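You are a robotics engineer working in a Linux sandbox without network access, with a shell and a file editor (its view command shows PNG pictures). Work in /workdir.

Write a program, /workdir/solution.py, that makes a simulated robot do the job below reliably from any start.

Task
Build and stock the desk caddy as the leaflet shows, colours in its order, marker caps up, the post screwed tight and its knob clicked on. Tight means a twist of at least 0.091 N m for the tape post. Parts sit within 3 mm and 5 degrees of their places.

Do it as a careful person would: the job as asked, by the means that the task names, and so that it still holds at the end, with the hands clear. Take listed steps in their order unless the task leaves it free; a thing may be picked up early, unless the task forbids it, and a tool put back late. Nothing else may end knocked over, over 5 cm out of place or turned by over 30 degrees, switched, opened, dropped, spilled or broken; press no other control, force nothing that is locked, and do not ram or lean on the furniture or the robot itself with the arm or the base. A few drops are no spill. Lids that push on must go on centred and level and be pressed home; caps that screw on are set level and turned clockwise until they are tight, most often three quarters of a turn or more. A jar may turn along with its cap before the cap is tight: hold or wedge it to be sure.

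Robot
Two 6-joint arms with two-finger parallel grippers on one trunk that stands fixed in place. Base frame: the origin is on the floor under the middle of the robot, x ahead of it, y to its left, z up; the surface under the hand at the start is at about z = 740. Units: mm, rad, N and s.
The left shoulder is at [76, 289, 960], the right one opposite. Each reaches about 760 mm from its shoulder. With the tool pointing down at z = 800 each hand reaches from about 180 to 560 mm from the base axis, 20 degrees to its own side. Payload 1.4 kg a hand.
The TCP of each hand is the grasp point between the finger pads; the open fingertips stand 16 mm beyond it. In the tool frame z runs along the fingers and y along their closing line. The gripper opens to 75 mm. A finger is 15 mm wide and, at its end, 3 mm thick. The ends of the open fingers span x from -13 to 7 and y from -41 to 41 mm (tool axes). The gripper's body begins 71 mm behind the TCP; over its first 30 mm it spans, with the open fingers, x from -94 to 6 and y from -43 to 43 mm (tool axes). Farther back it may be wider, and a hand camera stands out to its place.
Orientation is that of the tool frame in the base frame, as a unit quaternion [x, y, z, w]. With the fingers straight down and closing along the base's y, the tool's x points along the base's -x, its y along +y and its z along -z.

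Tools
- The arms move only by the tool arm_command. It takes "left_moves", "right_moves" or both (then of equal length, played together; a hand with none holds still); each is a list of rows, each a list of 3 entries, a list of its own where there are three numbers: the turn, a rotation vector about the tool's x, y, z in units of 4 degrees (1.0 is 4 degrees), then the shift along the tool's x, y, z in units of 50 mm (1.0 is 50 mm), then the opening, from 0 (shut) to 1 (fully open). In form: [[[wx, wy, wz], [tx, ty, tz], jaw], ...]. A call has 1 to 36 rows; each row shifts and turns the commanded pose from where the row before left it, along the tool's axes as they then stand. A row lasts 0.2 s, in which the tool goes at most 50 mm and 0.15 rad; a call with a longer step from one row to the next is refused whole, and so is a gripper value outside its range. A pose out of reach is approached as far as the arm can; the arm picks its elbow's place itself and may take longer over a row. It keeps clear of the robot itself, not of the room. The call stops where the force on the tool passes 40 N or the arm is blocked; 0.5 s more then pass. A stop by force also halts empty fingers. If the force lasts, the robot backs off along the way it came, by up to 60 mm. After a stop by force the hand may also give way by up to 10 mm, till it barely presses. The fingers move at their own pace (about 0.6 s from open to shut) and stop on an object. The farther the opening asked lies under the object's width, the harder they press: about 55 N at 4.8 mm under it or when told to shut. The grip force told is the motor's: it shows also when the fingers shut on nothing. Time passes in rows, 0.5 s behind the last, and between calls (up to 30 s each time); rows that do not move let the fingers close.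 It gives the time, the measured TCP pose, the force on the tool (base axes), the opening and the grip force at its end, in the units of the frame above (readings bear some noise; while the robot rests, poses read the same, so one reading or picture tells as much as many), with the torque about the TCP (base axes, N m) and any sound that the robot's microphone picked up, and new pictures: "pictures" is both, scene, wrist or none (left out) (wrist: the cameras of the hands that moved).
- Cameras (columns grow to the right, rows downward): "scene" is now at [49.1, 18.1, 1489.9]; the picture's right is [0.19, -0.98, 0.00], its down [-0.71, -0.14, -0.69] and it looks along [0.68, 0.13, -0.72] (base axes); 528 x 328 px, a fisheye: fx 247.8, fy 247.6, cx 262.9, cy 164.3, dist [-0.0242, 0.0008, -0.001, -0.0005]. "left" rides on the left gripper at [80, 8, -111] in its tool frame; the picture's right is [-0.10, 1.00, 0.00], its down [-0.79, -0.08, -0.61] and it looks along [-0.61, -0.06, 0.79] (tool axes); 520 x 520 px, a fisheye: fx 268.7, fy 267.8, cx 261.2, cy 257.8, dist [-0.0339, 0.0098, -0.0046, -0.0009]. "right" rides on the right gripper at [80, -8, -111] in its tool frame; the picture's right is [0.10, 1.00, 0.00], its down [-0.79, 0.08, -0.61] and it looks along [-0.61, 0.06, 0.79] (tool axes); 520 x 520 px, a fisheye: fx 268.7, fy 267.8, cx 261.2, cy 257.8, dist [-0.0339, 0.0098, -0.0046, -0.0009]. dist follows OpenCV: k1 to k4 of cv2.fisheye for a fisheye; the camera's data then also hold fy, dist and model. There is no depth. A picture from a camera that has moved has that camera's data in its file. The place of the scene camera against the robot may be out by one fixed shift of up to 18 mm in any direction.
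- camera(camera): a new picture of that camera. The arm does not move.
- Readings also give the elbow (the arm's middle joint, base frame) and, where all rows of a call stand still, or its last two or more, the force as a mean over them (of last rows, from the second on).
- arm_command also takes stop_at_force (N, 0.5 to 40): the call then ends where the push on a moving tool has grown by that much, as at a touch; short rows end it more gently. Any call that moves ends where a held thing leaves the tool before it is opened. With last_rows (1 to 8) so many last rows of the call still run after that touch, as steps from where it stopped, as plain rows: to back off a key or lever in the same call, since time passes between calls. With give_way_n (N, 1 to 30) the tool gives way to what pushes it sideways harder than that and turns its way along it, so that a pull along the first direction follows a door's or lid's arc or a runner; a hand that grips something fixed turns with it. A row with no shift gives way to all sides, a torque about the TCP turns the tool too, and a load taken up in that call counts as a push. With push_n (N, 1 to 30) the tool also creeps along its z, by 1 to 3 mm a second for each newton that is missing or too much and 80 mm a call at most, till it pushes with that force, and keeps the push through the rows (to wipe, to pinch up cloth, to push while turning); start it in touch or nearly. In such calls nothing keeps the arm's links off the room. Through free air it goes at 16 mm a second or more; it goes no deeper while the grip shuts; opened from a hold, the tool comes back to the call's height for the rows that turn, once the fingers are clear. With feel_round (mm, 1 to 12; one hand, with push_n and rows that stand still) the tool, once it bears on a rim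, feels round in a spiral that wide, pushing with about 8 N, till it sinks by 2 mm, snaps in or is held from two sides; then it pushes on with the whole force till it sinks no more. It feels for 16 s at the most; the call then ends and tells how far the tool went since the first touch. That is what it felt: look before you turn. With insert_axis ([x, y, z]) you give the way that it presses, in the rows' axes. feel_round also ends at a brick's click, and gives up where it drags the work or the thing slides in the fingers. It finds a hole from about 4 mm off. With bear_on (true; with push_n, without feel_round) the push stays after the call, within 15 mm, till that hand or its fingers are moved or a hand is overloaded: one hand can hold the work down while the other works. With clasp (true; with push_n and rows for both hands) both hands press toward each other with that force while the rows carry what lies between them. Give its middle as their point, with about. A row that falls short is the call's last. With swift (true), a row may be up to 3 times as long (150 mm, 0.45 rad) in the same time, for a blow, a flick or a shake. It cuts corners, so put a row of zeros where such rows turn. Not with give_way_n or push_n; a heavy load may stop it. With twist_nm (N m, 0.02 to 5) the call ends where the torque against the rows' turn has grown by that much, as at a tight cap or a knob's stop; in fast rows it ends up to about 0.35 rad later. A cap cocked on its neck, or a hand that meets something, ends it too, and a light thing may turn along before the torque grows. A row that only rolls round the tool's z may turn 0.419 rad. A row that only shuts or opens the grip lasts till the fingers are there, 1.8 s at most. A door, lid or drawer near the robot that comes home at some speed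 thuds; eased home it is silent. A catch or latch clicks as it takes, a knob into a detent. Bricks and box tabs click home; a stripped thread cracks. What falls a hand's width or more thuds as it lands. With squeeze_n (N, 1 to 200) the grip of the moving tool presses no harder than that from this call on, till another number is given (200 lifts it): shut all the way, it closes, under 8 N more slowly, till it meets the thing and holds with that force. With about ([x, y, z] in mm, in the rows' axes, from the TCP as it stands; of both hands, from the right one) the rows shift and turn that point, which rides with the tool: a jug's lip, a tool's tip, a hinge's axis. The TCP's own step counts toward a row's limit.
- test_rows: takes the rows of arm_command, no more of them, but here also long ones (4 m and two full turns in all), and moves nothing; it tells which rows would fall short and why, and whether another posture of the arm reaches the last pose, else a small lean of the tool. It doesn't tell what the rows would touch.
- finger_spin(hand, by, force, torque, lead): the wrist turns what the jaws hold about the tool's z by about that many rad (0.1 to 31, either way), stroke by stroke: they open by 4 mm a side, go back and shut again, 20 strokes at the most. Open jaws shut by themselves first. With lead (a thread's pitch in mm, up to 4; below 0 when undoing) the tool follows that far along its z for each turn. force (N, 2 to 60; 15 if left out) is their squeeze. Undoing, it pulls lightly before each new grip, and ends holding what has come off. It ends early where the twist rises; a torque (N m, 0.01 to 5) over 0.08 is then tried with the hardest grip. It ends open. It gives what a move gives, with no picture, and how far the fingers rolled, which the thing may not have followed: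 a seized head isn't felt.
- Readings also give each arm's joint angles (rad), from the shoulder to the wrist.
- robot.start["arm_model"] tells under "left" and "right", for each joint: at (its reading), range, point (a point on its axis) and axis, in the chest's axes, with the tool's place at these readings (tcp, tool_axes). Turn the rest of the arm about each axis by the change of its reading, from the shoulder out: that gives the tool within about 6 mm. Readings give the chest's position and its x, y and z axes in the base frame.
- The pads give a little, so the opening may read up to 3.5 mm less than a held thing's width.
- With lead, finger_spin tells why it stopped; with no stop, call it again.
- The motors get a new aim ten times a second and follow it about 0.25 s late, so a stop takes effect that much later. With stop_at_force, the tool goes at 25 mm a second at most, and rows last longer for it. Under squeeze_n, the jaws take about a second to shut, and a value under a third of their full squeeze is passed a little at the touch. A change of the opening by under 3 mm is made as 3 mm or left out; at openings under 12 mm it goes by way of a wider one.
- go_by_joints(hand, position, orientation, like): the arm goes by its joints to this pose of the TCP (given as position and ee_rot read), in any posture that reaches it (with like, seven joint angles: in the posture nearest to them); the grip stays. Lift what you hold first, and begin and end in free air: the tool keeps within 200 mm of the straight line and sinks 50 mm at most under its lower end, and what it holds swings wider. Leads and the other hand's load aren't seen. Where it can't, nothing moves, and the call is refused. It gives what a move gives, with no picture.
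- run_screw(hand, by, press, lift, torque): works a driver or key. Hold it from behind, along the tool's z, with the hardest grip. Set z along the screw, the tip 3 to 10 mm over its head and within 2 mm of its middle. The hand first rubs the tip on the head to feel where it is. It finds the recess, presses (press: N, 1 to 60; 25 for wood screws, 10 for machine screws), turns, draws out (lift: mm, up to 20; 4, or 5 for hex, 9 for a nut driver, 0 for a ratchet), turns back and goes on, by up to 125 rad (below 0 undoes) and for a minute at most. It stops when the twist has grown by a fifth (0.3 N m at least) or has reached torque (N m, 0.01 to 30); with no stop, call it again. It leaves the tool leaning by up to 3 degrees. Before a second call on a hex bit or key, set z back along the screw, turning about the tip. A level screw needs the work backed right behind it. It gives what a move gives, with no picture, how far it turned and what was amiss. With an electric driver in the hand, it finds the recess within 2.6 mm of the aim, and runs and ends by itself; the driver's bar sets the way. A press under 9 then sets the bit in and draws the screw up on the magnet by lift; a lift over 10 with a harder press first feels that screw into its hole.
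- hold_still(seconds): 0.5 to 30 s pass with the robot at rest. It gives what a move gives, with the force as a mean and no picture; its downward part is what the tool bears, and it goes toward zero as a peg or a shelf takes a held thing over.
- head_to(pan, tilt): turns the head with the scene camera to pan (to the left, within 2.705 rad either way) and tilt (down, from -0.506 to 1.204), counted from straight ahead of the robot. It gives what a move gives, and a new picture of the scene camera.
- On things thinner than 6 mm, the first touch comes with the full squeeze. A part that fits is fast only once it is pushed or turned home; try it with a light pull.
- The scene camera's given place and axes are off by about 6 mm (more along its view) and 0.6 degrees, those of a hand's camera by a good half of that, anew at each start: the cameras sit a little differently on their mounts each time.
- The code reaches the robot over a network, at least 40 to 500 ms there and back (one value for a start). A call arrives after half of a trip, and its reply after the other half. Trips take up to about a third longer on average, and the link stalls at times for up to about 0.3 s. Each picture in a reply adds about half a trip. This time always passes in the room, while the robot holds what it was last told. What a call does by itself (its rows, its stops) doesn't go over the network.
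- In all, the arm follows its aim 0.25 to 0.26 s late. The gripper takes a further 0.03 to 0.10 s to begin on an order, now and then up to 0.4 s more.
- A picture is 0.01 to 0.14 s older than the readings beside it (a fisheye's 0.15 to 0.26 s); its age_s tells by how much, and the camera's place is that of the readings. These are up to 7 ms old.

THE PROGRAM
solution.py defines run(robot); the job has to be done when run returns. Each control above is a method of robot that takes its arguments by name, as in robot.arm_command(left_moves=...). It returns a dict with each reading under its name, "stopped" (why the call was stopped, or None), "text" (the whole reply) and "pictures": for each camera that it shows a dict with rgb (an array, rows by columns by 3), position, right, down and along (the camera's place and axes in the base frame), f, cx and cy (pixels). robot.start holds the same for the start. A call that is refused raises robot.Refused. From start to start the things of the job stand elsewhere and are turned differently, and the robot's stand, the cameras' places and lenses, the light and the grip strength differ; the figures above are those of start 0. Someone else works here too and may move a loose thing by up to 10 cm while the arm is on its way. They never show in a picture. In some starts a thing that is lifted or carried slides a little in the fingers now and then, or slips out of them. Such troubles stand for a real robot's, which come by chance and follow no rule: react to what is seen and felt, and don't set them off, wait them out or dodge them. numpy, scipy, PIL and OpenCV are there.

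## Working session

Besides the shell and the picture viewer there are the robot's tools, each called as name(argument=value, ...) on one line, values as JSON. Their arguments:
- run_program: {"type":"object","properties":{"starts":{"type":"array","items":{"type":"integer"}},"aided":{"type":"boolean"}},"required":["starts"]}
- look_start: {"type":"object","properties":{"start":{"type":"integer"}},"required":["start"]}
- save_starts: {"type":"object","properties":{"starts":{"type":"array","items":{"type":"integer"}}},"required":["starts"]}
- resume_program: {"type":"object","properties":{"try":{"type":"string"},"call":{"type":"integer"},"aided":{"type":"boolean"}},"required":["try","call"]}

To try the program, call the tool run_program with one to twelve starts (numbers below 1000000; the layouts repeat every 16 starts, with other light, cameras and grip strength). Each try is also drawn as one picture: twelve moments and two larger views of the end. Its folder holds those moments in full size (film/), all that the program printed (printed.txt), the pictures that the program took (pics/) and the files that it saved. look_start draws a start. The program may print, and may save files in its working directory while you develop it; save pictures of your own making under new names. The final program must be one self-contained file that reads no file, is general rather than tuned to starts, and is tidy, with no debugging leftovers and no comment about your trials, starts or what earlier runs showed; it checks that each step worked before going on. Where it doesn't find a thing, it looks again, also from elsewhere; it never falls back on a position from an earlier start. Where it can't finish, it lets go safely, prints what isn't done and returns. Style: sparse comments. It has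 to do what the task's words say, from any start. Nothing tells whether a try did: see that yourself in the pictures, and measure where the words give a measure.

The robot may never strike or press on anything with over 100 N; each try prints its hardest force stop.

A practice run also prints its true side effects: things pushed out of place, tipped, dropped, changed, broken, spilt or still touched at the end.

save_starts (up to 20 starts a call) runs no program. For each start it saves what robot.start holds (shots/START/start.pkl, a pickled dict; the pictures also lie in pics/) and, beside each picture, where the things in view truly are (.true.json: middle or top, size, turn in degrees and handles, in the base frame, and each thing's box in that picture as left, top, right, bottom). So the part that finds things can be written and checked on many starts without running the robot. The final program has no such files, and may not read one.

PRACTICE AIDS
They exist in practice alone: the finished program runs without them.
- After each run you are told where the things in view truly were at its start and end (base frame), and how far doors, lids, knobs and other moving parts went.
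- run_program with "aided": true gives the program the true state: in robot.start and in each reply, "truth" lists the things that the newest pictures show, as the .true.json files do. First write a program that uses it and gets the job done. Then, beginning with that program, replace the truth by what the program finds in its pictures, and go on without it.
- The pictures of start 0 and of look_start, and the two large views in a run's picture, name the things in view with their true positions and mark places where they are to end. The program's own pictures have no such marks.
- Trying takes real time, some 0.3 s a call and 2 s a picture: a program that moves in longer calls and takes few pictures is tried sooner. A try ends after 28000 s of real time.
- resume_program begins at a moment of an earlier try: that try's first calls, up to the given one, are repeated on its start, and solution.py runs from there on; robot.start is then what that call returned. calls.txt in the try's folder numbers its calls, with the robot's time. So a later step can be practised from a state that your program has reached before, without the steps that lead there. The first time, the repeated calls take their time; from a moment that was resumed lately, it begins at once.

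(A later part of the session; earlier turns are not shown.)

```bash
cd /workdir; cat solution.py; wc -l dev/src/*.py; cat dev/lib.py; ls runs | tail -5
```

```text
import sys; sys.path.insert(0,'/workdir/dev')
from lib import *
def run(robot):
    job,first=begin(robot); L,R=job.arms
    job.step_aside(L)
    def aimed(eye,target):
        z=unit(np.subtract(target,eye)); x=unit(np.cross(z,Z)); C=frame(eye,np.array([x,np.cross(z,x),z]).T)
        best=None
        for a in range(0,360,15):
            T=C@flat(0,0,0,a*DEG)@inverse(L.camera.local); e=ease(L,T)[0]
            if best is None or e>best[0]: best=(e,T)
        print(best[0]); return best[1]
    job.travel(R,tool_pose(-1,(400,300,900),0,0,0)); job.look()
    job.travel(L,aimed((400,60,1080),(400,-300,1080))); job.look(L)
    job.travel(R,tool_pose(-1,(480,300,900),0,30,0)); job.look(L)
    job.travel(R,tool_pose(-1,(330,60,900),-42,0,0)); job.travel(L,aimed((500,280,1080),(330,-60,1080))); job.look(L); job.look()
   271 dev/src/a_geom.py
   168 dev/src/b_parts.py
    66 dev/src/c_kin.py
   120 dev/src/d_picture.py
   279 dev/src/e_world.py
   144 dev/src/f_arm.py
   144 dev/src/g_search.py
   245 dev/src/h_plan.py
   148 dev/src/i_rig.py
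   183 dev/src/j_lookout.py
   266 dev/src/k_handler.py
   179 dev/src/l_job.py
  2213 total
import sys,glob,pickle,time,os
sys.path.insert(0,'/workdir/dev')
for _f in sorted(glob.glob('/workdir/dev/src/*.py')): exec(compile(open(_f).read(),_f,'exec'))
from PIL import Image
np.set_printoptions(precision=2,suppress=True,linewidth=200)
def save(im,path): Image.fromarray(np.clip(np.asarray(im),0,255).astype(np.uint8)).save(path)
def tile(ims,n):
    ims=list(ims); h=max(i.shape[0] for i in ims); w=max(i.shape[1] for i in ims)
    ims=[np.pad(i,((0,h-i.shape[0]),(0,w-i.shape[1]),(0,0))) for i in ims]
    while len(ims)%n: ims.append(ims[0]*0)
    return np.vstack([np.hstack(ims[i:i+n]) for i in range(0,len(ims),n)])
def survey_log(s): return pickle.load(open(glob.glob(f'/workdir/runs/01[01]_start{s}')[0]+'/log.pkl','rb'))
def draw(world,pic,bodies=None,k=2,gam=0.7,box=None,col=(255,0,0)):
    im=cv2.resize((255*(pic.rgb/255.)**gam).astype(np.uint8),None,fx=k,fy=k,interpolation=cv2.INTER_CUBIC)
    if bodies is None:
        bodies=world.present()+[f for a in world.arms if a.camera is pic.camera for f in a.fingers]
    for o in (world.outlines(pic,bodies) if bodies else []):
        for u in (o.uv+.5)*k-.5: cv2.circle(im,(int(round(u[0])),int(round(u[1]))),1 if k>3 else 0,col,-1)
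    if box is not None: im=im[max(0,int(box[1]*k)):int(box[3]*k),max(0,int(box[0]*k)):int(box[2]*k)]
    return np.ascontiguousarray(np.rot90(im,2)) if pic.rgb.shape[0]==520 else im
def truth_of(r):
    T={}
    for t in r.get('truth',[]): T.setdefault(t['name'],[]).append(t)
    return T
def tpose(ts,z=740):
    c=np.mean([t['centre'] for t in ts],0); return flat(c[0],c[1],z,ts[0]['yaw']*DEG)
# ---- dev harness
LOG={'f':None,'n':0,'calls':0}
def note(*a):
    if LOG['f']: print('[%d]'%LOG['calls'],*[fmt(x) for x in a],file=LOG['f'],flush=True)
def fmt(x):
    if isinstance(x,Match): return '<e%.2f c%.2f s%.2f n%d%s>'%(x.edges,x.colour,x.share,x.count,'' if x.fits else ' NO')
    if isinstance(x,(float,np.floating)): return '%.2f'%x
    if isinstance(x,np.ndarray): return '('+' '.join('%.1f'%v for v in x.ravel())+')'
    return x
WATCH=set()
def record(job,tool,r):
    with open('stiff.pkl','ab') as f:
        for a in job.arms: pickle.dump((LOG['calls'],tool,a.side,joints_for(a.side,a.command)[0],joints_for(a.side,read_pose(r,a.name))[0],r[a.name+'_force'],r[a.name+'_wrist_torque'],r.get(a.name+'_mean force'),r['stopped']),f)
def odd(tool,r):
    new=[k for k in r if not k.startswith(('left','right','chest','head')) and k not in('stopped','text','clock','pictures','truth')]
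    if new: note('ODD',{k:r[k] for k in new})
    for t in r.get('truth',[]):
        if t['name'] in WATCH: note('TRUTH',t)
    if r['stopped']: note('STOPPED',r['stopped'])
def snap(job,pic):
    if LOG['f']:
        ok,png=cv2.imencode('.png',pic.rgb)
        d=dict(f=pic.focus[0],fy=pic.focus[1],cx=pic.middle[0],cy=pic.middle[1],dist=pic.distortion)
        pickle.dump((job.world,pic.camera,d,png),open('ov/%04d.pkl'%LOG['calls'],'wb'))
def unsnap(run,call,start='*'):
    w,cam,d,png=pickle.load(open(glob.glob(f'/workdir/runs/{run:03d}_start{start}/ov/{call:04d}.pkl')[0],'rb'))
    d['rgb']=cv2.imdecode(png,1); return w,Picture(d,cam)
def show(job,pic):
    if LOG['f']:
        cv2.imwrite('ov/%04d.jpg'%LOG['calls'],draw(job.world,pic,k=2)[...,::-1],[cv2.IMWRITE_JPEG_QUALITY,92])
class Counted:
    def __init__(s,robot): s.r=robot; s.start=robot.start; s.Refused=robot.Refused; s.last=robot.start
    def __getattr__(s,n):
        def f(**k):
            LOG['calls']+=1; s.last=getattr(s.r,n)(**k); return s.last
        return f
def checkpoint(job,tag):
    r,job.robot=job.robot,None; pickle.dump((LOG['calls'],tag,job),open('ck_%04d.pkl'%LOG['calls'],'wb')); job.robot=r; note('=== checkpoint',tag)
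def begin(robot,ck=None):
    LOG['f']=open('log.txt','w'); LOG['calls']=0; os.makedirs('ov',exist_ok=True); robot=Counted(robot)
    if ck is None: return Job(robot),0
    LOG['calls'],tag,job=pickle.load(open(ck,'rb')); job.robot=robot; return job,tag

ROLL_COLOURS,MEMO_COLOURS,MARKER_COLOURS=(PALETTES[k] for k in('roll','memo','marker'))
029_start6
030_start14
031_start6
032_start6
033_start0
```

```bash
cd /workdir/dev/src; cat l_job.py
```

```text
# ---------------------------------------------------------------- the job

PLATE_X, PLATE_Z = GROOVE_X + (SLOTS[2] + SLOTS[3]) / 2, GROOVE_FLOOR + WALL_TOP - 6.3
POST_Z, KNOB_Z, THREAD = BASE_TOP - POST_FOOT, 75.0, 4.3
Step = namedtuple("Step", "kind colour site insert slide", defaults=[0.0])
ATTEMPTS = 9


class Job(Handler):
    def __init__(self, robot):
        super().__init__(robot)
        self.steps, self.placed, self.attempt = [], {}, 0

    def run(self):
        try:
            if not self.steps:  #D
              self.steps = self.list_steps(self.insist(self.read_leaflet, self.insist(self.survey)))  #D
              checkpoint(self, 0)  #D
            for _ in range(1):
                for i in range(len(self.steps)):
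                    if i not in self.placed:
                        self.insist(self.take_step, i)
                        checkpoint(self, i + 1)  #D
                self.insist(self.check_caddy)
        except (Trouble, self.robot.Refused) as trouble:
            print("Giving up:", trouble)
        self.stand_clear()
        undone = [" ".join(filter(None, step[1::-1])) for i, step in enumerate(self.steps) if i not in self.placed]
        print("Not done: " + (", ".join(undone) or "everything") if undone or not self.steps else "The caddy is built and stocked.")

    def insist(self, task, *arguments):
        for self.attempt in range(ATTEMPTS):
            try:
                if self.attempt:
                    self.recover()
                return task(*arguments)
            except Trouble as trouble:
                note("TROUBLE", trouble)  #D
                if self.attempt == ATTEMPTS - 1:
                    raise

    def stand_clear(self):
        for arm in self.arms:
            try:
                self.recover()
                self.insist(lambda: (arm.held and self.let_go(arm), self.step_aside(arm)))
            except (Trouble, self.robot.Refused) as trouble:
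                print(f"The {arm.name} hand is not clear:", trouble)

    def take_step(self, i):
        step = self.steps[i]
        things = [thing for thing in self.things(step.kind, step.colour) if thing not in self.placed.values()]
        if not any(arm.held for arm in self.arms):
            self.keep_track()
        for thing in [self.base] + [t.root() for t in things] + things:
            if not thing.known:
                self.find_again(thing, [step.site] * (thing in things))
        there = [thing for thing in things if thing.parent is self.base and step.site.holds(thing, 7 if step.kind == "post" else 3)]
        thing = there[0] if there and step.kind != "knob" else self.install(step, things)
        if step.kind == "post":
            self.screw_tight(thing)
        self.placed[i] = thing

    def install(self, step, things):
        arm, site = self.fetch(things, step.site.raised(step.slide), afresh=self.attempt % 4 == 3)
        thing = arm.held
        step.insert(arm, site)
        site = site.raised(-step.slide)
        self.release(arm, site)
        if not site.holds(thing):
            raise Trouble(f"the {thing} does not sit right")
        return thing

    def check_caddy(self):
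        """Looks at the caddy from several sides; what no view bears out counts as not placed."""
        doubts = {}
        for arm, tool in self.views(self.base.centre() + 40 * Z, 3):
            self.travel(arm, tool)
            self.sight(arm, self.base, loose(3, 0, 0, 2))
            for i, thing in self.placed.items():
                if thing.match and thing.match.share > 0.3:
                    doubts[i] = doubts.get(i, True) and not thing.match.fits
            note("final", *[f"{thing.kind[:4]}:{thing.match.edges:.2f}/{thing.match.share:.1f}" for thing in self.placed.values() if thing.match])  #D
        note("doubts", [str(self.placed[i]) for i in doubts if doubts[i]])  #D
        note("errors", *[np.array(self.steps[i].site.error(thing)) for i, thing in self.placed.items()])  #D

    def corner_first(self, arm, site):
        """Sets one corner of a long wall into its groove, slides it to the end and lets the rest follow."""
        depth = site.entries[0]
        end = -np.sign(apply(inverse(arm.held.local), arm.camera.local[:3, 3])[0])

        def cornered(inward, aside, height, tilt):
            return shifted(turned(np.eye(4), end * tilt * DEG * Y, 93.5 * end * X), (-end * inward, aside, height))
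        self.approach(arm, site, cornered(5, 0, depth + OVER, 3.5))
        self.enter(arm, site, depth, cornered(5, 0, 0, 3.5), 93.5 * end * X)
        self.guide(arm, site, [cornered(inward, 0, -0.5, 3.5) for inward in np.linspace(4, -2.5, 6)]
                   + [cornered(-2.5 + 2.5 * t, 0.8 * np.sin(8 * np.pi * t), -3 * t, 3.5 * (1 - t)) for t in np.linspace(0, 1, 25)])
        self.report(arm, site, "level")  #D
        self.check_seat(arm, site)

    def straight_in(self, arm, site):
        self.lower(arm, site)
        self.check_seat(arm, site)

    def let_slide(self, arm, site):
        """For a roll whose seat lies too deep for the fingers: it slides the last bit down the post."""
        self.lower(arm, site, 2)

    def click_on(self, arm, site):
        self.sounds = ""
        self.lower(arm, site, -2)
        q = arm.angles()
        for newtons in range(6, 48, 4):
            pressed = self.follow(arm, [q, q], False, newtons)
            self.report(arm, site, f"press {newtons}")  #D
            if "snap" in self.sounds or "click" in self.sounds:
                return
            if not pressed:
                break
        raise Trouble("the knob has not clicked")

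    def stroke(self, arm, post, grasp, tools, piece, newtons, limit):
        """Grips the post, turns it till the twist passes a limit, lets go and turns back; gives the twists on the way."""
        foot, twists = post.pose()[:3, 3], []
        self.sync(arm)
        self.settle(arm, shifted(tools[0], foot))
        self.shut_on(arm, post, grasp)
        foot = np.append(foot[:2], (arm.pose() @ inverse(grasp.tool))[2, 3])
        self.trace(arm, shifted(tools[[0, 0]], foot), False, newtons)
        for i in range(1, len(tools), piece):
            self.trace(arm, shifted(tools[i:i + piece], foot), False, newtons)
            twists.append(arm.torque[2])
            aside = (apply(arm.pose(), PAD) - foot) * (1, 1, 0)
            if twists[-1] > limit or norm(aside) > 6:
                break
        note("  twists", np.array(twists) * 100, "aside", aside, "force", arm.force)  #D
        self.relax(arm)
        self.set_jaw(arm, grasp.opening)
        self.trace(arm, shifted(tools[:i + piece][::-1], foot + aside))
        post.loosen(loose(0.1, 0.7, 0.1, 0))
        self.base.loosen(loose(0, 0, 0, 5), foot)
        self.sight(arm, self.base, loose(3, 0, 0, 1))
        return twists

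    def screw_tight(self, post):
        """Turns the post till two strokes running meet a firm twist. Pressing down keeps the base from turning along."""
        arm, grasp, tools = best_arc(self.arms, post)
        note("arc", arm.name, "lean", np.degrees(np.arccos(-grasp.tool[2, 2])), len(tools))  #D
        self.step_aside(self.other(arm))
        arm.jaw = grasp.opening
        self.travel(arm, shifted(tools[0], post.pose()[:3, 3] + 32 * Z))
        self.sight(arm, self.base, loose(2, 0, 0, 1))
        free, firm = [0.08] * 3, 0
        for _ in range(60):
            near, limit = post.local[2, 3] < POST_Z + 1.3, np.median(free) + 0.22
            before = yaw_of(self.base.pose())  #D
            twists = self.stroke(arm, post, grasp, tools, 1 if near else 4, 15 if near else 4, limit)
            note("  post", post.local[:3, 3], "base", self.base.pose()[:3, 3], "dragged", wrap(before - yaw_of(self.base.pose())) / DEG)  #D
            free += twists[:-3]
            firm = firm + 1 if twists[-1] > limit and (not firm or len(twists) < 4) else 0
            if firm == 2:
                self.line(arm, shifted(arm.pose(), 40 * Z), 8)
                return
        raise Trouble("the post does not get tight")

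    def list_steps(self, order):
        def at(x, y, z, *entries, yaw=0.0):
            return Site(self.base, flat(x, y, z, yaw), entries)
        far_first = sorted((GROOVE_Y, -GROOVE_Y), key=lambda y: -apply(self.base.pose(), y * Y)[0])
        steps = [Step("long wall", None, at(GROOVE_X, y, GROOVE_FLOOR, BASE_TOP - GROOVE_FLOOR), self.corner_first) for y in far_first]
        steps += [Step("cross wall", None, at(GROOVE_X + x, 0, BASE_TOP, 50.8, 25.6, yaw=np.pi / 2), self.straight_in) for x in SLOTS]
        steps.append(Step("plate", None, at(PLATE_X, 0, PLATE_Z, 21.3, 13, 6.3), self.straight_in))
        steps.append(Step("post", None, at(STUD_X, 0, POST_Z + THREAD, 10), self.straight_in))
        for i, colour in enumerate(order["roll"]):
            z = BASE_TOP + i * ROLL_HEIGHT
            steps.append(Step("roll", colour, at(STUD_X, 0, z, POST_Z + POST_LENGTH - z), *[(self.straight_in,), (self.let_slide, ROLL_HEIGHT)][i == 0]))
        steps.append(Step("knob", None, at(STUD_X, 0, KNOB_Z, 14, 11), self.click_on))
        steps += [Step("memo", colour, at(GROOVE_X + (a + b) / 2, 0, BASE_TOP, 65.8, 50.8), self.straight_in) for colour, a, b in zip(order["memo"], SLOTS, SLOTS[1:])]
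        return steps + [Step("marker", colour, at(PLATE_X + x, 0, BASE_TOP, 60.5), self.straight_in) for colour, x in zip(order["marker"], HOLES)]
```

```bash
cd /workdir/dev/src; cat k_handler.py
```

```text
# ---------------------------------------------------------------- taking, carrying and setting down

SQUEEZE = {"long wall": 200, "cross wall": 200, "plate": 30, "post": 200, "knob": 200, "roll": 15, "memo": 15, "marker": 20}
SPARE, OVER, HOVER = {"memo": 5}, 4.0, 14.0
GRIP_PLAY = np.array([1, 0.15, 1, 0.25 * DEG, 1.5 * DEG, 0.25 * DEG])
Plan = namedtuple("Plan", "score grasp arm thing stopover")


def circling(count, radius, per_turn=8):
    a = np.arange(count) * 2 * np.pi / per_turn
    return np.c_[np.cos(a), np.sin(a)] * np.reshape(radius, (-1, 1))


class Handler(Lookout):
    def lift_of(self, thing):
        """How far a thing has to be lifted to be free."""
        return 28 + (thing.site.entries[0] if thing.site and thing.parent is thing.site.parent else 0)

    def source(self, arm, thing):
        return Station(arm, thing, thing.pose(), self.lift_of(thing))

    def target(self, arm, thing, site):
        return Station(arm, thing, site.pose(), site.entries[0] + OVER + HOVER, SPARE.get(thing.kind, 12))

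    def free_spots(self, thing):
        """Handy spots on the table with room for a thing, the best first."""
        obstacles = Obstacles(self.arms[0], thing.family(), other_arm=False).points
        spots = grid(np.arange(270, 520, 30), np.arange(-440, 441, 40))
        room = cKDTree(obstacles[obstacles[:, 2] < TABLE + 100, :2]).query(spots)[0] - thing.shape.radius
        merit = np.minimum(room, 70) - 0.2 * np.abs(np.min([norm(spots - shoulder(side)[:2]) for side in (1, -1)], 0) - 320)
        merit[room < 20] = -np.inf
        for _ in range(8):
            if merit.max() > -np.inf:
                spot = spots[np.argmax(merit)]
                merit[norm(spots - spot) < 90] = -np.inf
                yield spot

    def stopovers(self, thing):
        """Free places where a thing can stand to be taken anew."""
        if thing.kind in RACKS:
            others = [t for t in self.world.present() if t.kind in RACKS and t is not thing]
            return [site for site in self.berths[thing.kind] if all(norm(t.pose()[:3, 3] - site.pose()[:3, 3]) > 15 for t in others)]
        return [Site(None, flat(*spot, 0, turn) @ rest, (0.0,)) for spot in self.free_spots(thing) for rest, turns in USUAL_RESTS[thing.kind]
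                for turn in np.arange(0, max(turns[-1] - 0.01, 0.01), np.pi / 4)]

    def plan(self, things, site):
        """The best way to get one of some like things to a site: in one go, or else by way of a stopover."""
        kind, loaded = things[0].kind, [arm for arm in self.arms if arm.held in things]
        targets = {arm: self.target(arm, things[0], site) for arm in self.arms}
        sources = [self.source(arm, thing) for arm, thing in product(self.arms, () if loaded else things)]
        plans = [Plan(*best_grasp([source, targets[source.arm]], GRASPS[kind]), source.arm, source.thing, None) for source in sources]
        if not any(plan.grasp for plan in plans):
            starts = [(arm, arm.held, [], [self.hold_of(arm)]) for arm in loaded]
            for grasps in (GRASPS[kind], AWKWARD.get(kind)):
                starts = starts or [(s.arm, s.thing, [s], usable) for s in sources for usable in [s.usable(grasps)] if usable]
            plans = self.detours(starts, site, [(target, target.usable(GRASPS[kind])) for target in targets.values()])
        if not any(plan.grasp for plan in plans):
            raise Trouble(f"no hand can bring the {things[0]}")
        return max(plans, key=lambda plan: plan.score)

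    def detours(self, starts, site, ends):
        """Plans that lead to a stopover, from where the thing can go on to its site if at all possible."""
        plans, best = [], -np.inf
        for arm, thing, stations, grasps in starts if any(grasps for _, grasps in ends) else ():
            stopovers = [(norm(s.pose()[:2, 3] - [thing.pose()[:2, 3], site.pose()[:2, 3]]).sum() / 600, s) for s in self.stopovers(thing)]
            for way, stopover in sorted(stopovers, key=lambda pair: pair[0]):
                score, grasp = best_grasp([self.target(arm, thing, stopover)] + stations, grasps, best + way - 1.8)
                if grasp:
                    onward = max(best_grasp([Station(target.arm, thing, stopover.pose(), 28 + stopover.entries[0]), target], usable,
                                            best + way - score)[0] for target, usable in ends)
                    plans.append(Plan(score + max(onward, -5) - way, grasp, arm, thing, stopover))
                    best = max(best, plans[-1].score)
        return plans

    def hold_of(self, arm):
        return arm.grasp._replace(tool=inverse(arm.held.local), slack=3.0)

    def fetch(self, things, site, afresh):
        """Gets one of some like things into a hand so that it can go to a site; gives the hand, and the site turned to suit it."""
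        for attempt in range(6):
            for arm in self.arms:
                reach = arm.held in things and (attempt or not afresh) and self.target(arm, arm.held, site).reach(self.hold_of(arm))
                if reach:
                    return arm, site.turned(reach.symmetry)
            _, grasp, arm, thing, stopover = plan = self.plan(things, site)
            note("plan", thing, arm.name, plan.score, "lean", np.degrees(np.arccos(-grasp.tool[2, 2])), grasp.tool[:3, 3], stopover and stopover.pose()[:3, 3])  #D
            if not arm.held:
                self.pick(arm, thing, grasp)
            reach = stopover and self.target(arm, thing, stopover).reach(self.hold_of(arm))
            if reach:
                self.lower(arm, stopover.turned(reach.symmetry))
                self.release(arm, stopover.turned(reach.symmetry))
        raise Trouble(f"the {things[0]} can't be had the right way")

    def sight(self, arm, thing, spread):
        """Checks in a new picture where a thing is."""
        root = thing.root()
        root.loosen(spread)
        picture = self.look(arm)
        if thing.match and not seen(thing):
            self.world.seek(picture, root, loose(10, 1, 0, 8))
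        note("  sight", thing, thing.match)  #D
        if not seen(thing):
            lost = thing if seen(root) else root
            lost.known = False
            raise Trouble(f"the {lost} is not where it was")
        return picture

    def watch_load(self, arm, picture):
        """Finds a held thing anew if it has slid in the fingers."""
        thing, before = arm.held, arm.held.local
        for scale in (5, 12):
            if not seen(thing):
                self.world.seek(picture, thing, scale * GRIP_PLAY, PAD)
                note("  seek load", scale, thing.match, twist(thing.local @ inverse(before)) / loose(1, 1, 1, 1))  #D
        slide = twist(thing.local @ inverse(before))
        if norm(slide[:3]) > 5 or norm(slide[3:]) > 6 * DEG:
            raise Trouble(f"the {thing} has slid in the fingers")

    def pick(self, arm, thing, grasp):
        lift = self.lift_of(thing)
        self.grab(arm, thing, grasp)
        self.line(arm, shifted(arm.pose(), lift * Z), 8)
        self.loosen_grip(arm, 4 if grasp.skew else 1.5)
        self.watch_load(arm, self.look(arm))
        note("  held", thing.match, "width", arm.width, twist(thing.local @ grasp.tool) / loose(1, 1, 1, 1))  #D

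    def grab(self, arm, thing, grasp):
        reach = self.source(arm, thing).reach(grasp)
        thing.local = thing.local @ reach.symmetry
        self.step_aside(self.other(arm))
        arm.jaw = grasp.opening
        self.travel(arm, shifted(reach.tool, self.lift_of(thing) * Z))
        self.sight(arm, thing, loose(4, 0.5, 0, 3))
        self.line(arm, shifted(askew(thing.pose() @ grasp.tool, grasp.skew), 12 * Z), 8)
        self.sight(arm, thing, loose(0.7, 0.3, 0, 0.3))
        self.settle(arm, askew(thing.pose() @ grasp.tool, grasp.skew))
        note("  at grasp", twist(inverse(thing.pose() @ grasp.tool) @ arm.pose()) / loose(1, 1, 1, 1))  #D
        self.shut_on(arm, thing, grasp)
        local = inverse(arm.pose()) @ askew(thing.pose() @ grasp.tool, grasp.skew) @ inverse(grasp.tool)
        pad = apply(local, apply(grasp.tool, PAD))
        local = shifted(turned(local, np.cross(local[:3, :3] @ grasp.tool[:3, 1], Y), pad), -pad[1] * Y)
        thing.root().loosen(loose(2, 0, 0, 1.5))
        thing.put(arm, local, np.zeros(6))
        arm.held, arm.grasp = thing, grasp

    def shut_on(self, arm, thing, grasp):
        self.set_jaw(arm, 0, SQUEEZE[thing.kind])
        note("  width", arm.width, "grip", arm.grip)  #D
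        if not -4.2 < arm.width - grasp.width < 2.5:
            self.set_jaw(arm, grasp.opening)
            thing.known = False
            raise Trouble(f"the {thing} is not in the grip")

    def loosen_grip(self, arm, scale):
        """Allows for a held thing having slid and turned between the pads."""
        arm.held.loosen(scale * GRIP_PLAY, PAD)

    def guide(self, arm, site, offsets):
        """Moves the held thing through poses that are given as offsets from its site."""
        if not self.trace(arm, site.off_by(np.array(offsets)) @ inverse(arm.held.local), free=False):
            raise Trouble(f"the {arm.held} has met something")

    def approach(self, arm, site, offset):
        """Brings the held thing to a pose over its site, by sight."""
        thing = arm.held
        self.travel(arm, site.off_by(shifted(offset, HOVER * Z)) @ inverse(thing.local))
        for scale in (1, 0.15):
            self.loosen_grip(arm, 2 * scale)
            self.watch_load(arm, self.sight(arm, site.parent, scale * loose(4, 1, 0.1, 3)) if site.parent else self.look(arm))
            note("  approach", thing.match, twist(inverse(offset) @ site.offset(arm.held)) / loose(1, 1, 1, 1), "grip", twist(thing.local @ arm.grasp.tool) / loose(1, 1, 1, 1))  #D
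            self.line(arm, site.off_by(offset) @ inverse(thing.local), 6)
        note("  ready", twist(inverse(offset) @ site.offset(arm.held)) / loose(1, 1, 1, 1))  #D

    def report(self, arm, site, tag):  #D
        note("  " + tag, twist(site.offset(arm.held)) / loose(1, 1, 1, 1), "force", arm.force)  #D

    def descend(self, arm, site, height):
        """Takes the held thing straight down to a height over its site, in stages."""
        now = site.offset(arm.held)[2, 3]
        for stage in np.array_split(np.append(np.arange(now - 4, height, -4), height), int(abs(now - height) / 22) + 1):
            self.guide(arm, site, [frame(z * Z) for z in stage])
            if site.offset(arm.held)[2, 3] > max(stage[-1], 0) + 5:
                raise Trouble(f"the {arm.held} is held up")

    def enter(self, arm, site, entry, stance=np.eye(4), point=np.zeros(3)):
        """Lowers a point of the held thing past a height, circling so that it finds its way."""
        aim = np.zeros(2)
        for radius in (1.3, 1.3, 2, 2, 3, 3):
            offsets = aim + circling(17, radius * np.sin(np.linspace(0.3, np.pi, 17)))
            self.guide(arm, site, [shifted(stance, (*xy, z)) for xy, z in zip(offsets, np.linspace(entry + 2, entry - 6, 17))])
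            miss = apply(site.offset(arm.held), point) - apply(stance, point)
            note("  entry", entry, miss, arm.force)  #D
            if miss[2] < entry - 2.5:
                return
            aim = np.clip(aim - 0.5 * miss[:2], -4, 4)
        raise Trouble(f"the {arm.held} does not go in")

    def lower(self, arm, site, press=3.5):
        """Takes the held thing to a site and lowers it in."""
        self.approach(arm, site, frame((site.entries[0] + OVER) * Z))
        for entry in site.entries:
            if site.offset(arm.held)[2, 3] > entry + 7:
                self.descend(arm, site, entry + 2)
            if entry:
                self.enter(arm, site, entry)
        self.descend(arm, site, -press)
        self.report(arm, site, "down")  #D

    def check_seat(self, arm, site):
        if site.parent:
            site.parent.loosen(loose(3, 0, 0, 1.5))
        self.loosen_grip(arm, 1.5)
        self.watch_load(arm, self.look(arm))
        self.report(arm, site, "seen")  #D
        if not site.holds(arm.held, 3.5, 4):
            raise Trouble(f"the {arm.held} does not sit right")

    def release(self, arm, site):
        thing = arm.held
        self.relax(arm)
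        arm.held, thing.site = None, site
        thing.put(site.parent, site.local, loose(1, 1.5, 1, 1) if site.parent else loose(1, 0.15, 0.1, 1))
        thing.root().loosen(loose(2, 0, 0, 1))
        self.set_jaw(arm, min(FULL_OPENING, arm.grasp.width + SPARE.get(thing.kind, 12)))
        self.line(arm, shifted(arm.pose(), 40 * Z), 8)
        self.sight(arm, thing, loose(0.5, 0, 0, 0.3))
        note("  released", twist(inverse(site.pose()) @ thing.pose()) / loose(1, 1, 1, 1))  #D

    def recover(self):
        """Takes the hands out of touch with whatever they were working on."""
        for arm in self.arms:
            if arm.pose()[2, 3] < TABLE + 210 and not self.is_aside(arm):
                self.relax(arm)
                if not arm.held and not arm.jaw:
                    self.set_jaw(arm, min(FULL_OPENING, arm.width + 15))
                low = apply(arm.held.pose(), arm.held.shape.points)[:, 2].min() if arm.held else arm.pose()[2, 3] - 16
                tools = np.array([shifted(arm.pose(), h * Z) for h in np.arange(0, max(TABLE + 100 - low, 20), 6)])
                self.trace(arm, tools[:1 + np.cumprod(ease(arm, tools[1:])[0] > -0.15).sum()], free=False)

    def let_go(self, arm):
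        """Sets a held thing down wherever there is room."""
        for site in self.stopovers(arm.held):
            reach = self.target(arm, arm.held, site).reach(self.hold_of(arm))
            if reach:
                self.lower(arm, site.turned(reach.symmetry))
                return self.release(arm, site.turned(reach.symmetry))
        self.lay_down(arm)

    def lay_down(self, arm):
        """Lowers a held thing, turned as it is, to the table at a free spot."""
        thing = arm.held
        for spot in self.free_spots(thing):
            for turn in SPINS[::3]:
                pose = turn @ thing.pose()
                P = apply(pose, thing.shape.points)
                pose = shifted(pose, np.append(spot - P[:, :2].mean(0), TABLE + 2 - P[:, 2].min()))
                tool = pose @ inverse(thing.local)
                eases, qs = ease(arm, np.array([tool, shifted(tool, 40 * Z)]))
                if eases.min() > 0 and Obstacles(arm, other_arm=False).gaps(qs, hand_solids(FULL_OPENING)).min() > 0:
                    self.travel(arm, shifted(tool, 40 * Z))
                    self.line(arm, tool, 6, free=False)
                    arm.held, thing.parent, thing.local, thing.known = None, None, pose, False
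                    self.set_jaw(arm, FULL_OPENING)
                    return self.line(arm, shifted(tool, 40 * Z), 8)
        raise Trouble(f"there is no place for the {thing}")
```

```bash
cd /workdir/dev/src; cat i_rig.py j_lookout.py
```

```text
# ---------------------------------------------------------------- the robot

HEAD_TILT = 1.05


def tool_pose(side, place, yaw=0.0, lean=0.0, roll=0.0):
    """A pose of the left hand, or its mirror image for the right: turned, leaning forward and rolled by so many degrees."""
    return frame(np.multiply(place, (1, side, 1)), rot(Z, side * yaw * DEG) @ rot(Y, -lean * DEG) @ rot(X, -side * roll * DEG) @ DOWN)


ASIDE = ((190, 500, 1010), 50)


class Rig:
    """Moves the arms and takes pictures, keeping the estimate up to date."""

    def __init__(self, robot):
        self.robot, self.world = robot, World()
        self.arms = [Arm(self.world, name, robot.start) for name in ("left", "right")]
        self.head, self.sounds = None, ""

    def call(self, tool, **arguments):
        reply = getattr(self.robot, tool)(**arguments)
        if tool == "camera": note("camera keys", list(reply))  #D
        if "left_position" not in reply:
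            return reply
        odd(tool, reply); record(self, tool, reply)  #D
        self.sounds += str(reply.get("heard")) * ("heard" in reply)
        for arm in self.arms:
            arm.read(reply)
        if reply["stopped"]:
            for arm in self.arms:
                if arm.name + "_moves" in arguments:
                    self.lose_command(arm)
        for arm in self.arms:
            if arm.held and (arm.width < arm.grasp.width / 2 - 1 or "left the tool" in str(reply["stopped"]) and arm.name + "_moves" in arguments):
                thing, arm.held = arm.held, None
                thing.parent, thing.local, thing.known = None, thing.pose(), False
                raise Trouble(f"the {thing} has slipped out of the hand")
        return reply

    def lose_command(self, arm):
        """After a stop the robot goes on from about where the hand is."""
        arm.command = linkage(arm.side, arm.q)[0]

    def other(self, arm):
        return self.arms[arm is self.arms[0]]

    def look(self, arm=None):
        """Takes in a picture of a hand's camera, or of the head's."""
        if arm:
            reply = self.call("arm_command", **{arm.name + "_moves": arm.rows([arm.command])}, pictures="wrist")
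            picture = Picture(reply["pictures"][arm.name], arm.camera)
        else:
            data = (self.call("camera", camera="scene") if self.head else self.call("head_to", pan=0, tilt=HEAD_TILT))["pictures"]["scene"]
            self.head = self.head or Body(self.world, "camera", None, None, camera_pose(data), loose(11, 11, 0.6, 0.6))
            picture = Picture(data, self.head)
        snap(self, picture)  #D
        self.world.look(picture)
        show(self, picture)  #D
        return picture

    def sync(self, arm):
        """Makes the commanded pose exactly known again; the hand has to be in free air."""
        here = linkage(arm.side, np.clip(arm.q + arm.trim, JOINT_LOW + 0.01, JOINT_HIGH - 0.01))[0]
        try:
            self.call("go_by_joints", hand=arm.name, position=here[:3, 3].tolist(), orientation=Rotation.from_matrix(here[:3, :3]).as_quat().tolist())
            arm.command, arm.push = here, np.zeros(6)
        except self.robot.Refused as e:
            note("sync refused", e)  #D
            pass

    def play(self, arm, rows, **options):
        """Runs rows; False if the robot has stopped them."""
        for i in range(0, len(rows), 36):
            if self.call("arm_command", **{arm.name + "_moves": rows[i:i + 36]}, **options)["stopped"]:
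                return False
        return True

    def follow(self, arm, qs, free=True, newtons=0.0):
        """Takes the joints through a series of angles, one row each."""
        done = self.play(arm, arm.rows(arm.lead(qs, newtons)) + arm.rows([arm.command]))
        if done and free and np.abs(arm.aim - arm.q).max() > 0.06:
            note("SHORT", (arm.aim - arm.q) * 1000)  #D
            self.lose_command(arm)
            arm.berth += 4
            return False
        if done and free:
            arm.learn()
        return done

    def trace(self, arm, tools, free=True, newtons=0.0):
        return self.follow(arm, arm.joints_to(np.array(tools))[0], free, newtons)

    def line(self, arm, tool, stride=12.0, free=True):
        """Moves the tool straight to a pose, slowing down at the end."""
        start = arm.pose()
        step = twist(inverse(start) @ tool)
        length = max(norm(step[:3]), 250 * norm(step[3:]), 0.1)
        left = np.r_[np.arange(9, length, stride)[::-1], 5, 2.5, 1, 0]
        return self.trace(arm, [blend(tool, start, t) for t in left[left < length] / length], free)

    def settle(self, arm, tool):
        for tolerance in (1.5, 2, 3, 6):
            if not self.line(arm, tool, 8):
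                break
            note("   settle", arm.pose()[:3, 3] - tool[:3, 3])  #D
            if norm(arm.pose()[:3, 3] - tool[:3, 3]) < tolerance:
                return
        raise Trouble(f"the {arm.name} hand has met something")

    def bodies(self, arm):
        """The convex bodies that go with a hand as it moves."""
        load = carried(arm.held, arm.held.local) if arm.held else []
        return hand_solids(arm.width if arm.held else max(arm.width, arm.jaw)) + load

    def travel(self, arm, tool):
        """Takes the tool to a pose, round everything in the way."""
        self.sync(arm)
        goal, other = arm.joints_to(tool)[0], self.other(arm)
        path = plan_path(arm, goal, self.bodies(arm))
        if path is None and not self.is_aside(other):
            self.step_aside(other)
            path = plan_path(arm, goal, self.bodies(arm))
        if path is None:
            raise Trouble(f"no free way for the {arm.name} hand")
        ending = goal + np.outer((0.45, 0.2, 0.07, 0), np.r_[[arm.angles()], path][-2] - goal)
        if not self.follow(arm, np.r_[path[:-1], ending]):
            raise Trouble(f"the {arm.name} hand was stopped on its way")

    def is_aside(self, arm):
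        return norm(arm.pose()[:3, 3] - tool_pose(arm.side, *ASIDE)[:3, 3]) < 40

    def step_aside(self, arm):
        if not self.is_aside(arm):
            self.sync(arm)
            path = plan_path(arm, arm.joints_to(tool_pose(arm.side, *ASIDE))[0], self.bodies(arm))
            if path is None or not self.follow(arm, path):
                raise Trouble(f"the {arm.name} hand can't get out of the way")

    def set_jaw(self, arm, opening, squeeze=200):
        arm.jaw = float(opening)
        self.play(arm, arm.rows([arm.command] * (5 if squeeze < 200 else 2)), squeeze_n=squeeze)

    def relax(self, arm):
        """Takes the command back to where the hand is, so that it presses on nothing."""
        arm.push = np.zeros(6)
        self.play(arm, arm.rows([linkage(arm.side, arm.q + arm.trim)[0]]))
# ---------------------------------------------------------------- keeping track of things

SURVEY = (((340, 430, 960), 10, 0, 0), ((470, 400, 960), -15, 22, 10), ((440, 170, 990), 15, 20, -10), ((330, 170, 950), -35, 0, 0))
LANDMARKS = ("leaflet", "base", "long rack", "cross rack", "marker rack", "plate")
LOOKOUTS = grid((300, 520), (-420, -140, 140, 420), [TABLE])
IN_RACK = loose(0.5, 0.1, 0.5, 0.3)
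RACKS = {
    "long wall": ("long rack", "teal", grid([0], LONG_RACK, [RACK_FLOOR]), 11.3),
    "cross wall": ("cross rack", "cream", grid([0], CROSS_RACK, [RACK_FLOOR]), 11.0),
    "marker": ("marker rack", PALETTES["marker"], grid(MARKER_RACK, [0], [RACK_FLOOR]), 30.3),
}


class Site(namedtuple("Site", "parent local entries")):
    """A place for a thing, on another or on the table, and the heights over it at which the thing has to find its way in."""

    def pose(self):
        return self.local if self.parent is None else self.parent.pose() @ self.local

    def axes(self):
        return (np.eye(4) if self.parent is None else self.parent.pose()) @ frame(self.local[:3, 3])

    def off_by(self, offsets):
        """The poses of a thing that is off this place by some motions, given in upright axes."""
        return self.axes() @ offsets @ frame(R=self.local[:3, :3])

    def offset(self, thing):
        return inverse(self.axes()) @ thing.pose() @ frame(R=self.local[:3, :3].T)

    def raised(self, height):
        return Site(self.parent, shifted(self.local, height * Z), tuple(entry - height for entry in self.entries))

    def turned(self, symmetry):
        return self._replace(local=self.local @ symmetry)

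    def error(self, thing):
        """How far a thing is from here, in mm and degrees."""
        offsets = inverse(self.pose() @ SYMMETRIES[thing.kind]) @ thing.pose()
        offset = offsets[np.argmax(offsets[:, 0, 0])]
        tilt = angle_between(offset[:3, 2], Z) if len(offsets) > 2 else norm(rotvec(offset[:3, :3]))
        return norm(apply(offset, thing.shape.centre) - thing.shape.centre), tilt / DEG

    def holds(self, thing, mm=3.0, degrees=5.0):
        return thing.known and np.all(np.less(self.error(thing), (mm, degrees)))


def seen(thing):
    """Whether the last picture shows a thing beyond doubt. Shade hides colours, but a groove has the edges of a wall."""
    match = thing.match
    return match is not None and match.fits and (match.colour > 0.08 or match.edges > 0.6 and thing.kind != "long wall")


class Lookout(Rig):
    def __init__(self, robot):
        super().__init__(robot)
        add, self.berths = self.world.add, {}
        for kind, colour in (("leaflet", "white"), ("base", "wood"), ("plate", "wood"), ("post", "wood"), ("knob", "teal"),
                             *[("memo", PALETTES["memo"])] * 2, *[("roll", PALETTES["roll"] + ("grey",))] * 4):
            add(kind, colour)
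        for kind, (rack, colour, places, depth) in RACKS.items():
            rack = add(rack, "grey")
            self.berths[kind] = [Site(rack, frame(place) @ turn, (depth,)) for place in places for turn in SPINS[::12 if kind == "long wall" else 24]]
            for place in places:
                add(kind, colour, rack, frame(place), IN_RACK).site = Site(rack, frame(place), (depth,))
        self.base, rack = self.things("base")[0], self.things("long rack")[0]
        self.berths["cross wall"] += [Site(rack, frame(place), (11.3,)) for place in grid((-50, 50), LONG_RACK, [RACK_FLOOR])]

    def things(self, kind, colour=None):
        return [thing for thing in self.world.things if thing.kind == kind and colour in (None, thing.colour)]

    def look(self, arm=None):
        picture = super().look(arm)
        for thing in self.world.things:
            if thing.parent is None and thing.match and thing.match.share > 0.7:
                thing.misses = 0 if thing.match.fits or thing.match.colour > 0.3 else thing.misses + 1
                if thing.misses: note("    miss", thing, thing.match, thing.misses, "far", norm(thing.centre() - picture.eye))  #D
        return picture

    def survey(self):
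        """Finds all things; gives the pictures taken."""
        for arm in self.arms:
            self.step_aside(arm)
        pictures = [self.look()]
        self.find_missing(pictures, LANDMARKS)
        self.world.look(pictures[0])
        for arm in self.arms:
            for view, arm.jaw in zip(SURVEY, (FULL_OPENING, 35, 35, FULL_OPENING)):
                self.travel(arm, tool_pose(arm.side, *view))
                pictures.append(self.look(arm))
            self.step_aside(arm)
        if not self.find_missing(pictures, USUAL_RESTS):
            pictures += [picture for point in LOOKOUTS for picture in self.inspect(point, 1)]
            if not self.find_missing(pictures, USUAL_RESTS):
                raise Trouble("not found: " + ", ".join(thing.kind for thing in self.world.things if not thing.known))
        search = Search(self.world, pictures)
        for wall in self.things("long wall"):
            search.choose(wall, [wall.local, wall.local @ SPINS[12]])
        for kind, colours in PALETTES.items():
            search.name_colours(self.things(kind), colours)
        return pictures

    def find_missing(self, pictures, kinds):
        search = Search(self.world, pictures)
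        for kind in sorted(kinds, key=(LANDMARKS + ("memo", "knob", "post", "roll")).index):
            if not all(thing.known for thing in self.things(kind)):
                search.find(self.things(kind), USUAL_RESTS[kind])
                note("find", kind, np.array(search.last) * 100)  #D
        return all(thing.known for thing in self.world.things)

    def read_leaflet(self, pictures):
        """The order of the colours of each kind."""
        leaflet = self.things("leaflet")[0]
        for _ in range(3):
            search = Search(self.world, pictures)
            readings = {kind: search.read_order(leaflet, DRAWN[kind], colours) for kind, colours in PALETTES.items()}
            note("leaflet", readings)  #D
            if min(clearness for _, clearness in readings.values()) > 0.1:
                return {kind: order for kind, (order, _) in readings.items()}
            pictures = pictures + self.inspect(apply(leaflet.pose() @ LEAFLET_PLANE, (20, 90, 0)))
        raise Trouble("the leaflet can't be read")

    def keep_track(self):
        """Follows up loose things that no longer show where they were."""
        self.look()
        for thing in self.world.present():
            if thing.parent is None and thing.misses >= 2:
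                thing.loosen(loose(4, 0, 0, 3))
                self.inspect(thing.centre(), 1)
                note("check", thing, thing.match)  #D
                if not seen(thing):
                    try:
                        self.find_again(thing)
                    except Trouble:
                        thing.known, thing.misses = True, -1000

    def views(self, point, count):
        """Free hands, and poses in which their cameras see a place from different sides."""
        turns = np.array([tool_pose(1, (0, 0, 0), yaw, lean) for yaw in range(-180, 180, 20) for lean in (0, 20, 40)])
        options = []
        for arm in self.arms:
            if not arm.held:
                eye = arm.camera.local[:3, 3]
                tools = np.concatenate([shifted(turns, point - turns[:, :3, :3] @ (eye + far * unit((-0.3, 0, 0.95)))) for far in (270, 340)])
                eases, qs = ease(arm, tools)
                use = np.flatnonzero((eases > 0.1) & (tools[:, 2, 3] > TABLE + 140))
                gaps = Obstacles(arm, other_arm=False).gaps(qs[use], hand_solids(FULL_OPENING)) if len(use) else []
                options += [(eases[i] - norm(apply(tools[i], eye) - point) / 150, arm, tools[i], unit(apply(tools[i], eye) - point))
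                            for i, gap in zip(use, gaps) if gap > 20]
        chosen = []
        for _ in range(count if options else 0):
            chosen.append(max(options, key=lambda o: o[0] + 3 * min((norm(o[3] - c[3]) for c in chosen), default=0)))
        return sorted([view[1:3] for view in chosen], key=lambda view: view[0].side)

    def inspect(self, point, count=3):
        pictures = []
        for arm, tool in self.views(point, count):
            arm.jaw = FULL_OPENING
            self.travel(arm, tool)
            pictures.append(self.look(arm))
        return pictures

    def find_again(self, thing, sites=()):
        """Looks for a thing that is not where it was: first near there, then all over the table."""
        last = np.append(thing.centre()[:2], TABLE + 20)
        sites = [*sites, *self.berths.get(thing.kind, [])]
        rests = USUAL_RESTS.get(thing.kind, []) + OTHER_RESTS.get(thing.kind, [])
        pictures, thing.known = [], False
        for points, area in (([last], (last[:2] - 150, last[:2] + 150)), (LOOKOUTS, WORK_AREA)):
            for point in points:
                pictures += self.inspect(point, 3 if len(points) == 1 else 1)
            for arm in self.arms:
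                self.step_aside(arm)
            pictures.append(self.look())
            search = Search(self.world, pictures)
            search.find([thing], rests, area, [site.pose() for site in sites if site.parent.known])
            note("find again", thing, np.array(search.last), thing.known and thing.pose()[:3])  #D
            if thing.known:
                for site in sites:
                    if site.holds(thing):
                        thing.put(site.parent, site.local, loose(1, 1.5, 1.5, 1.5))
                        thing.site = site
                return
        raise Trouble(f"the {thing} is nowhere to be seen")
```

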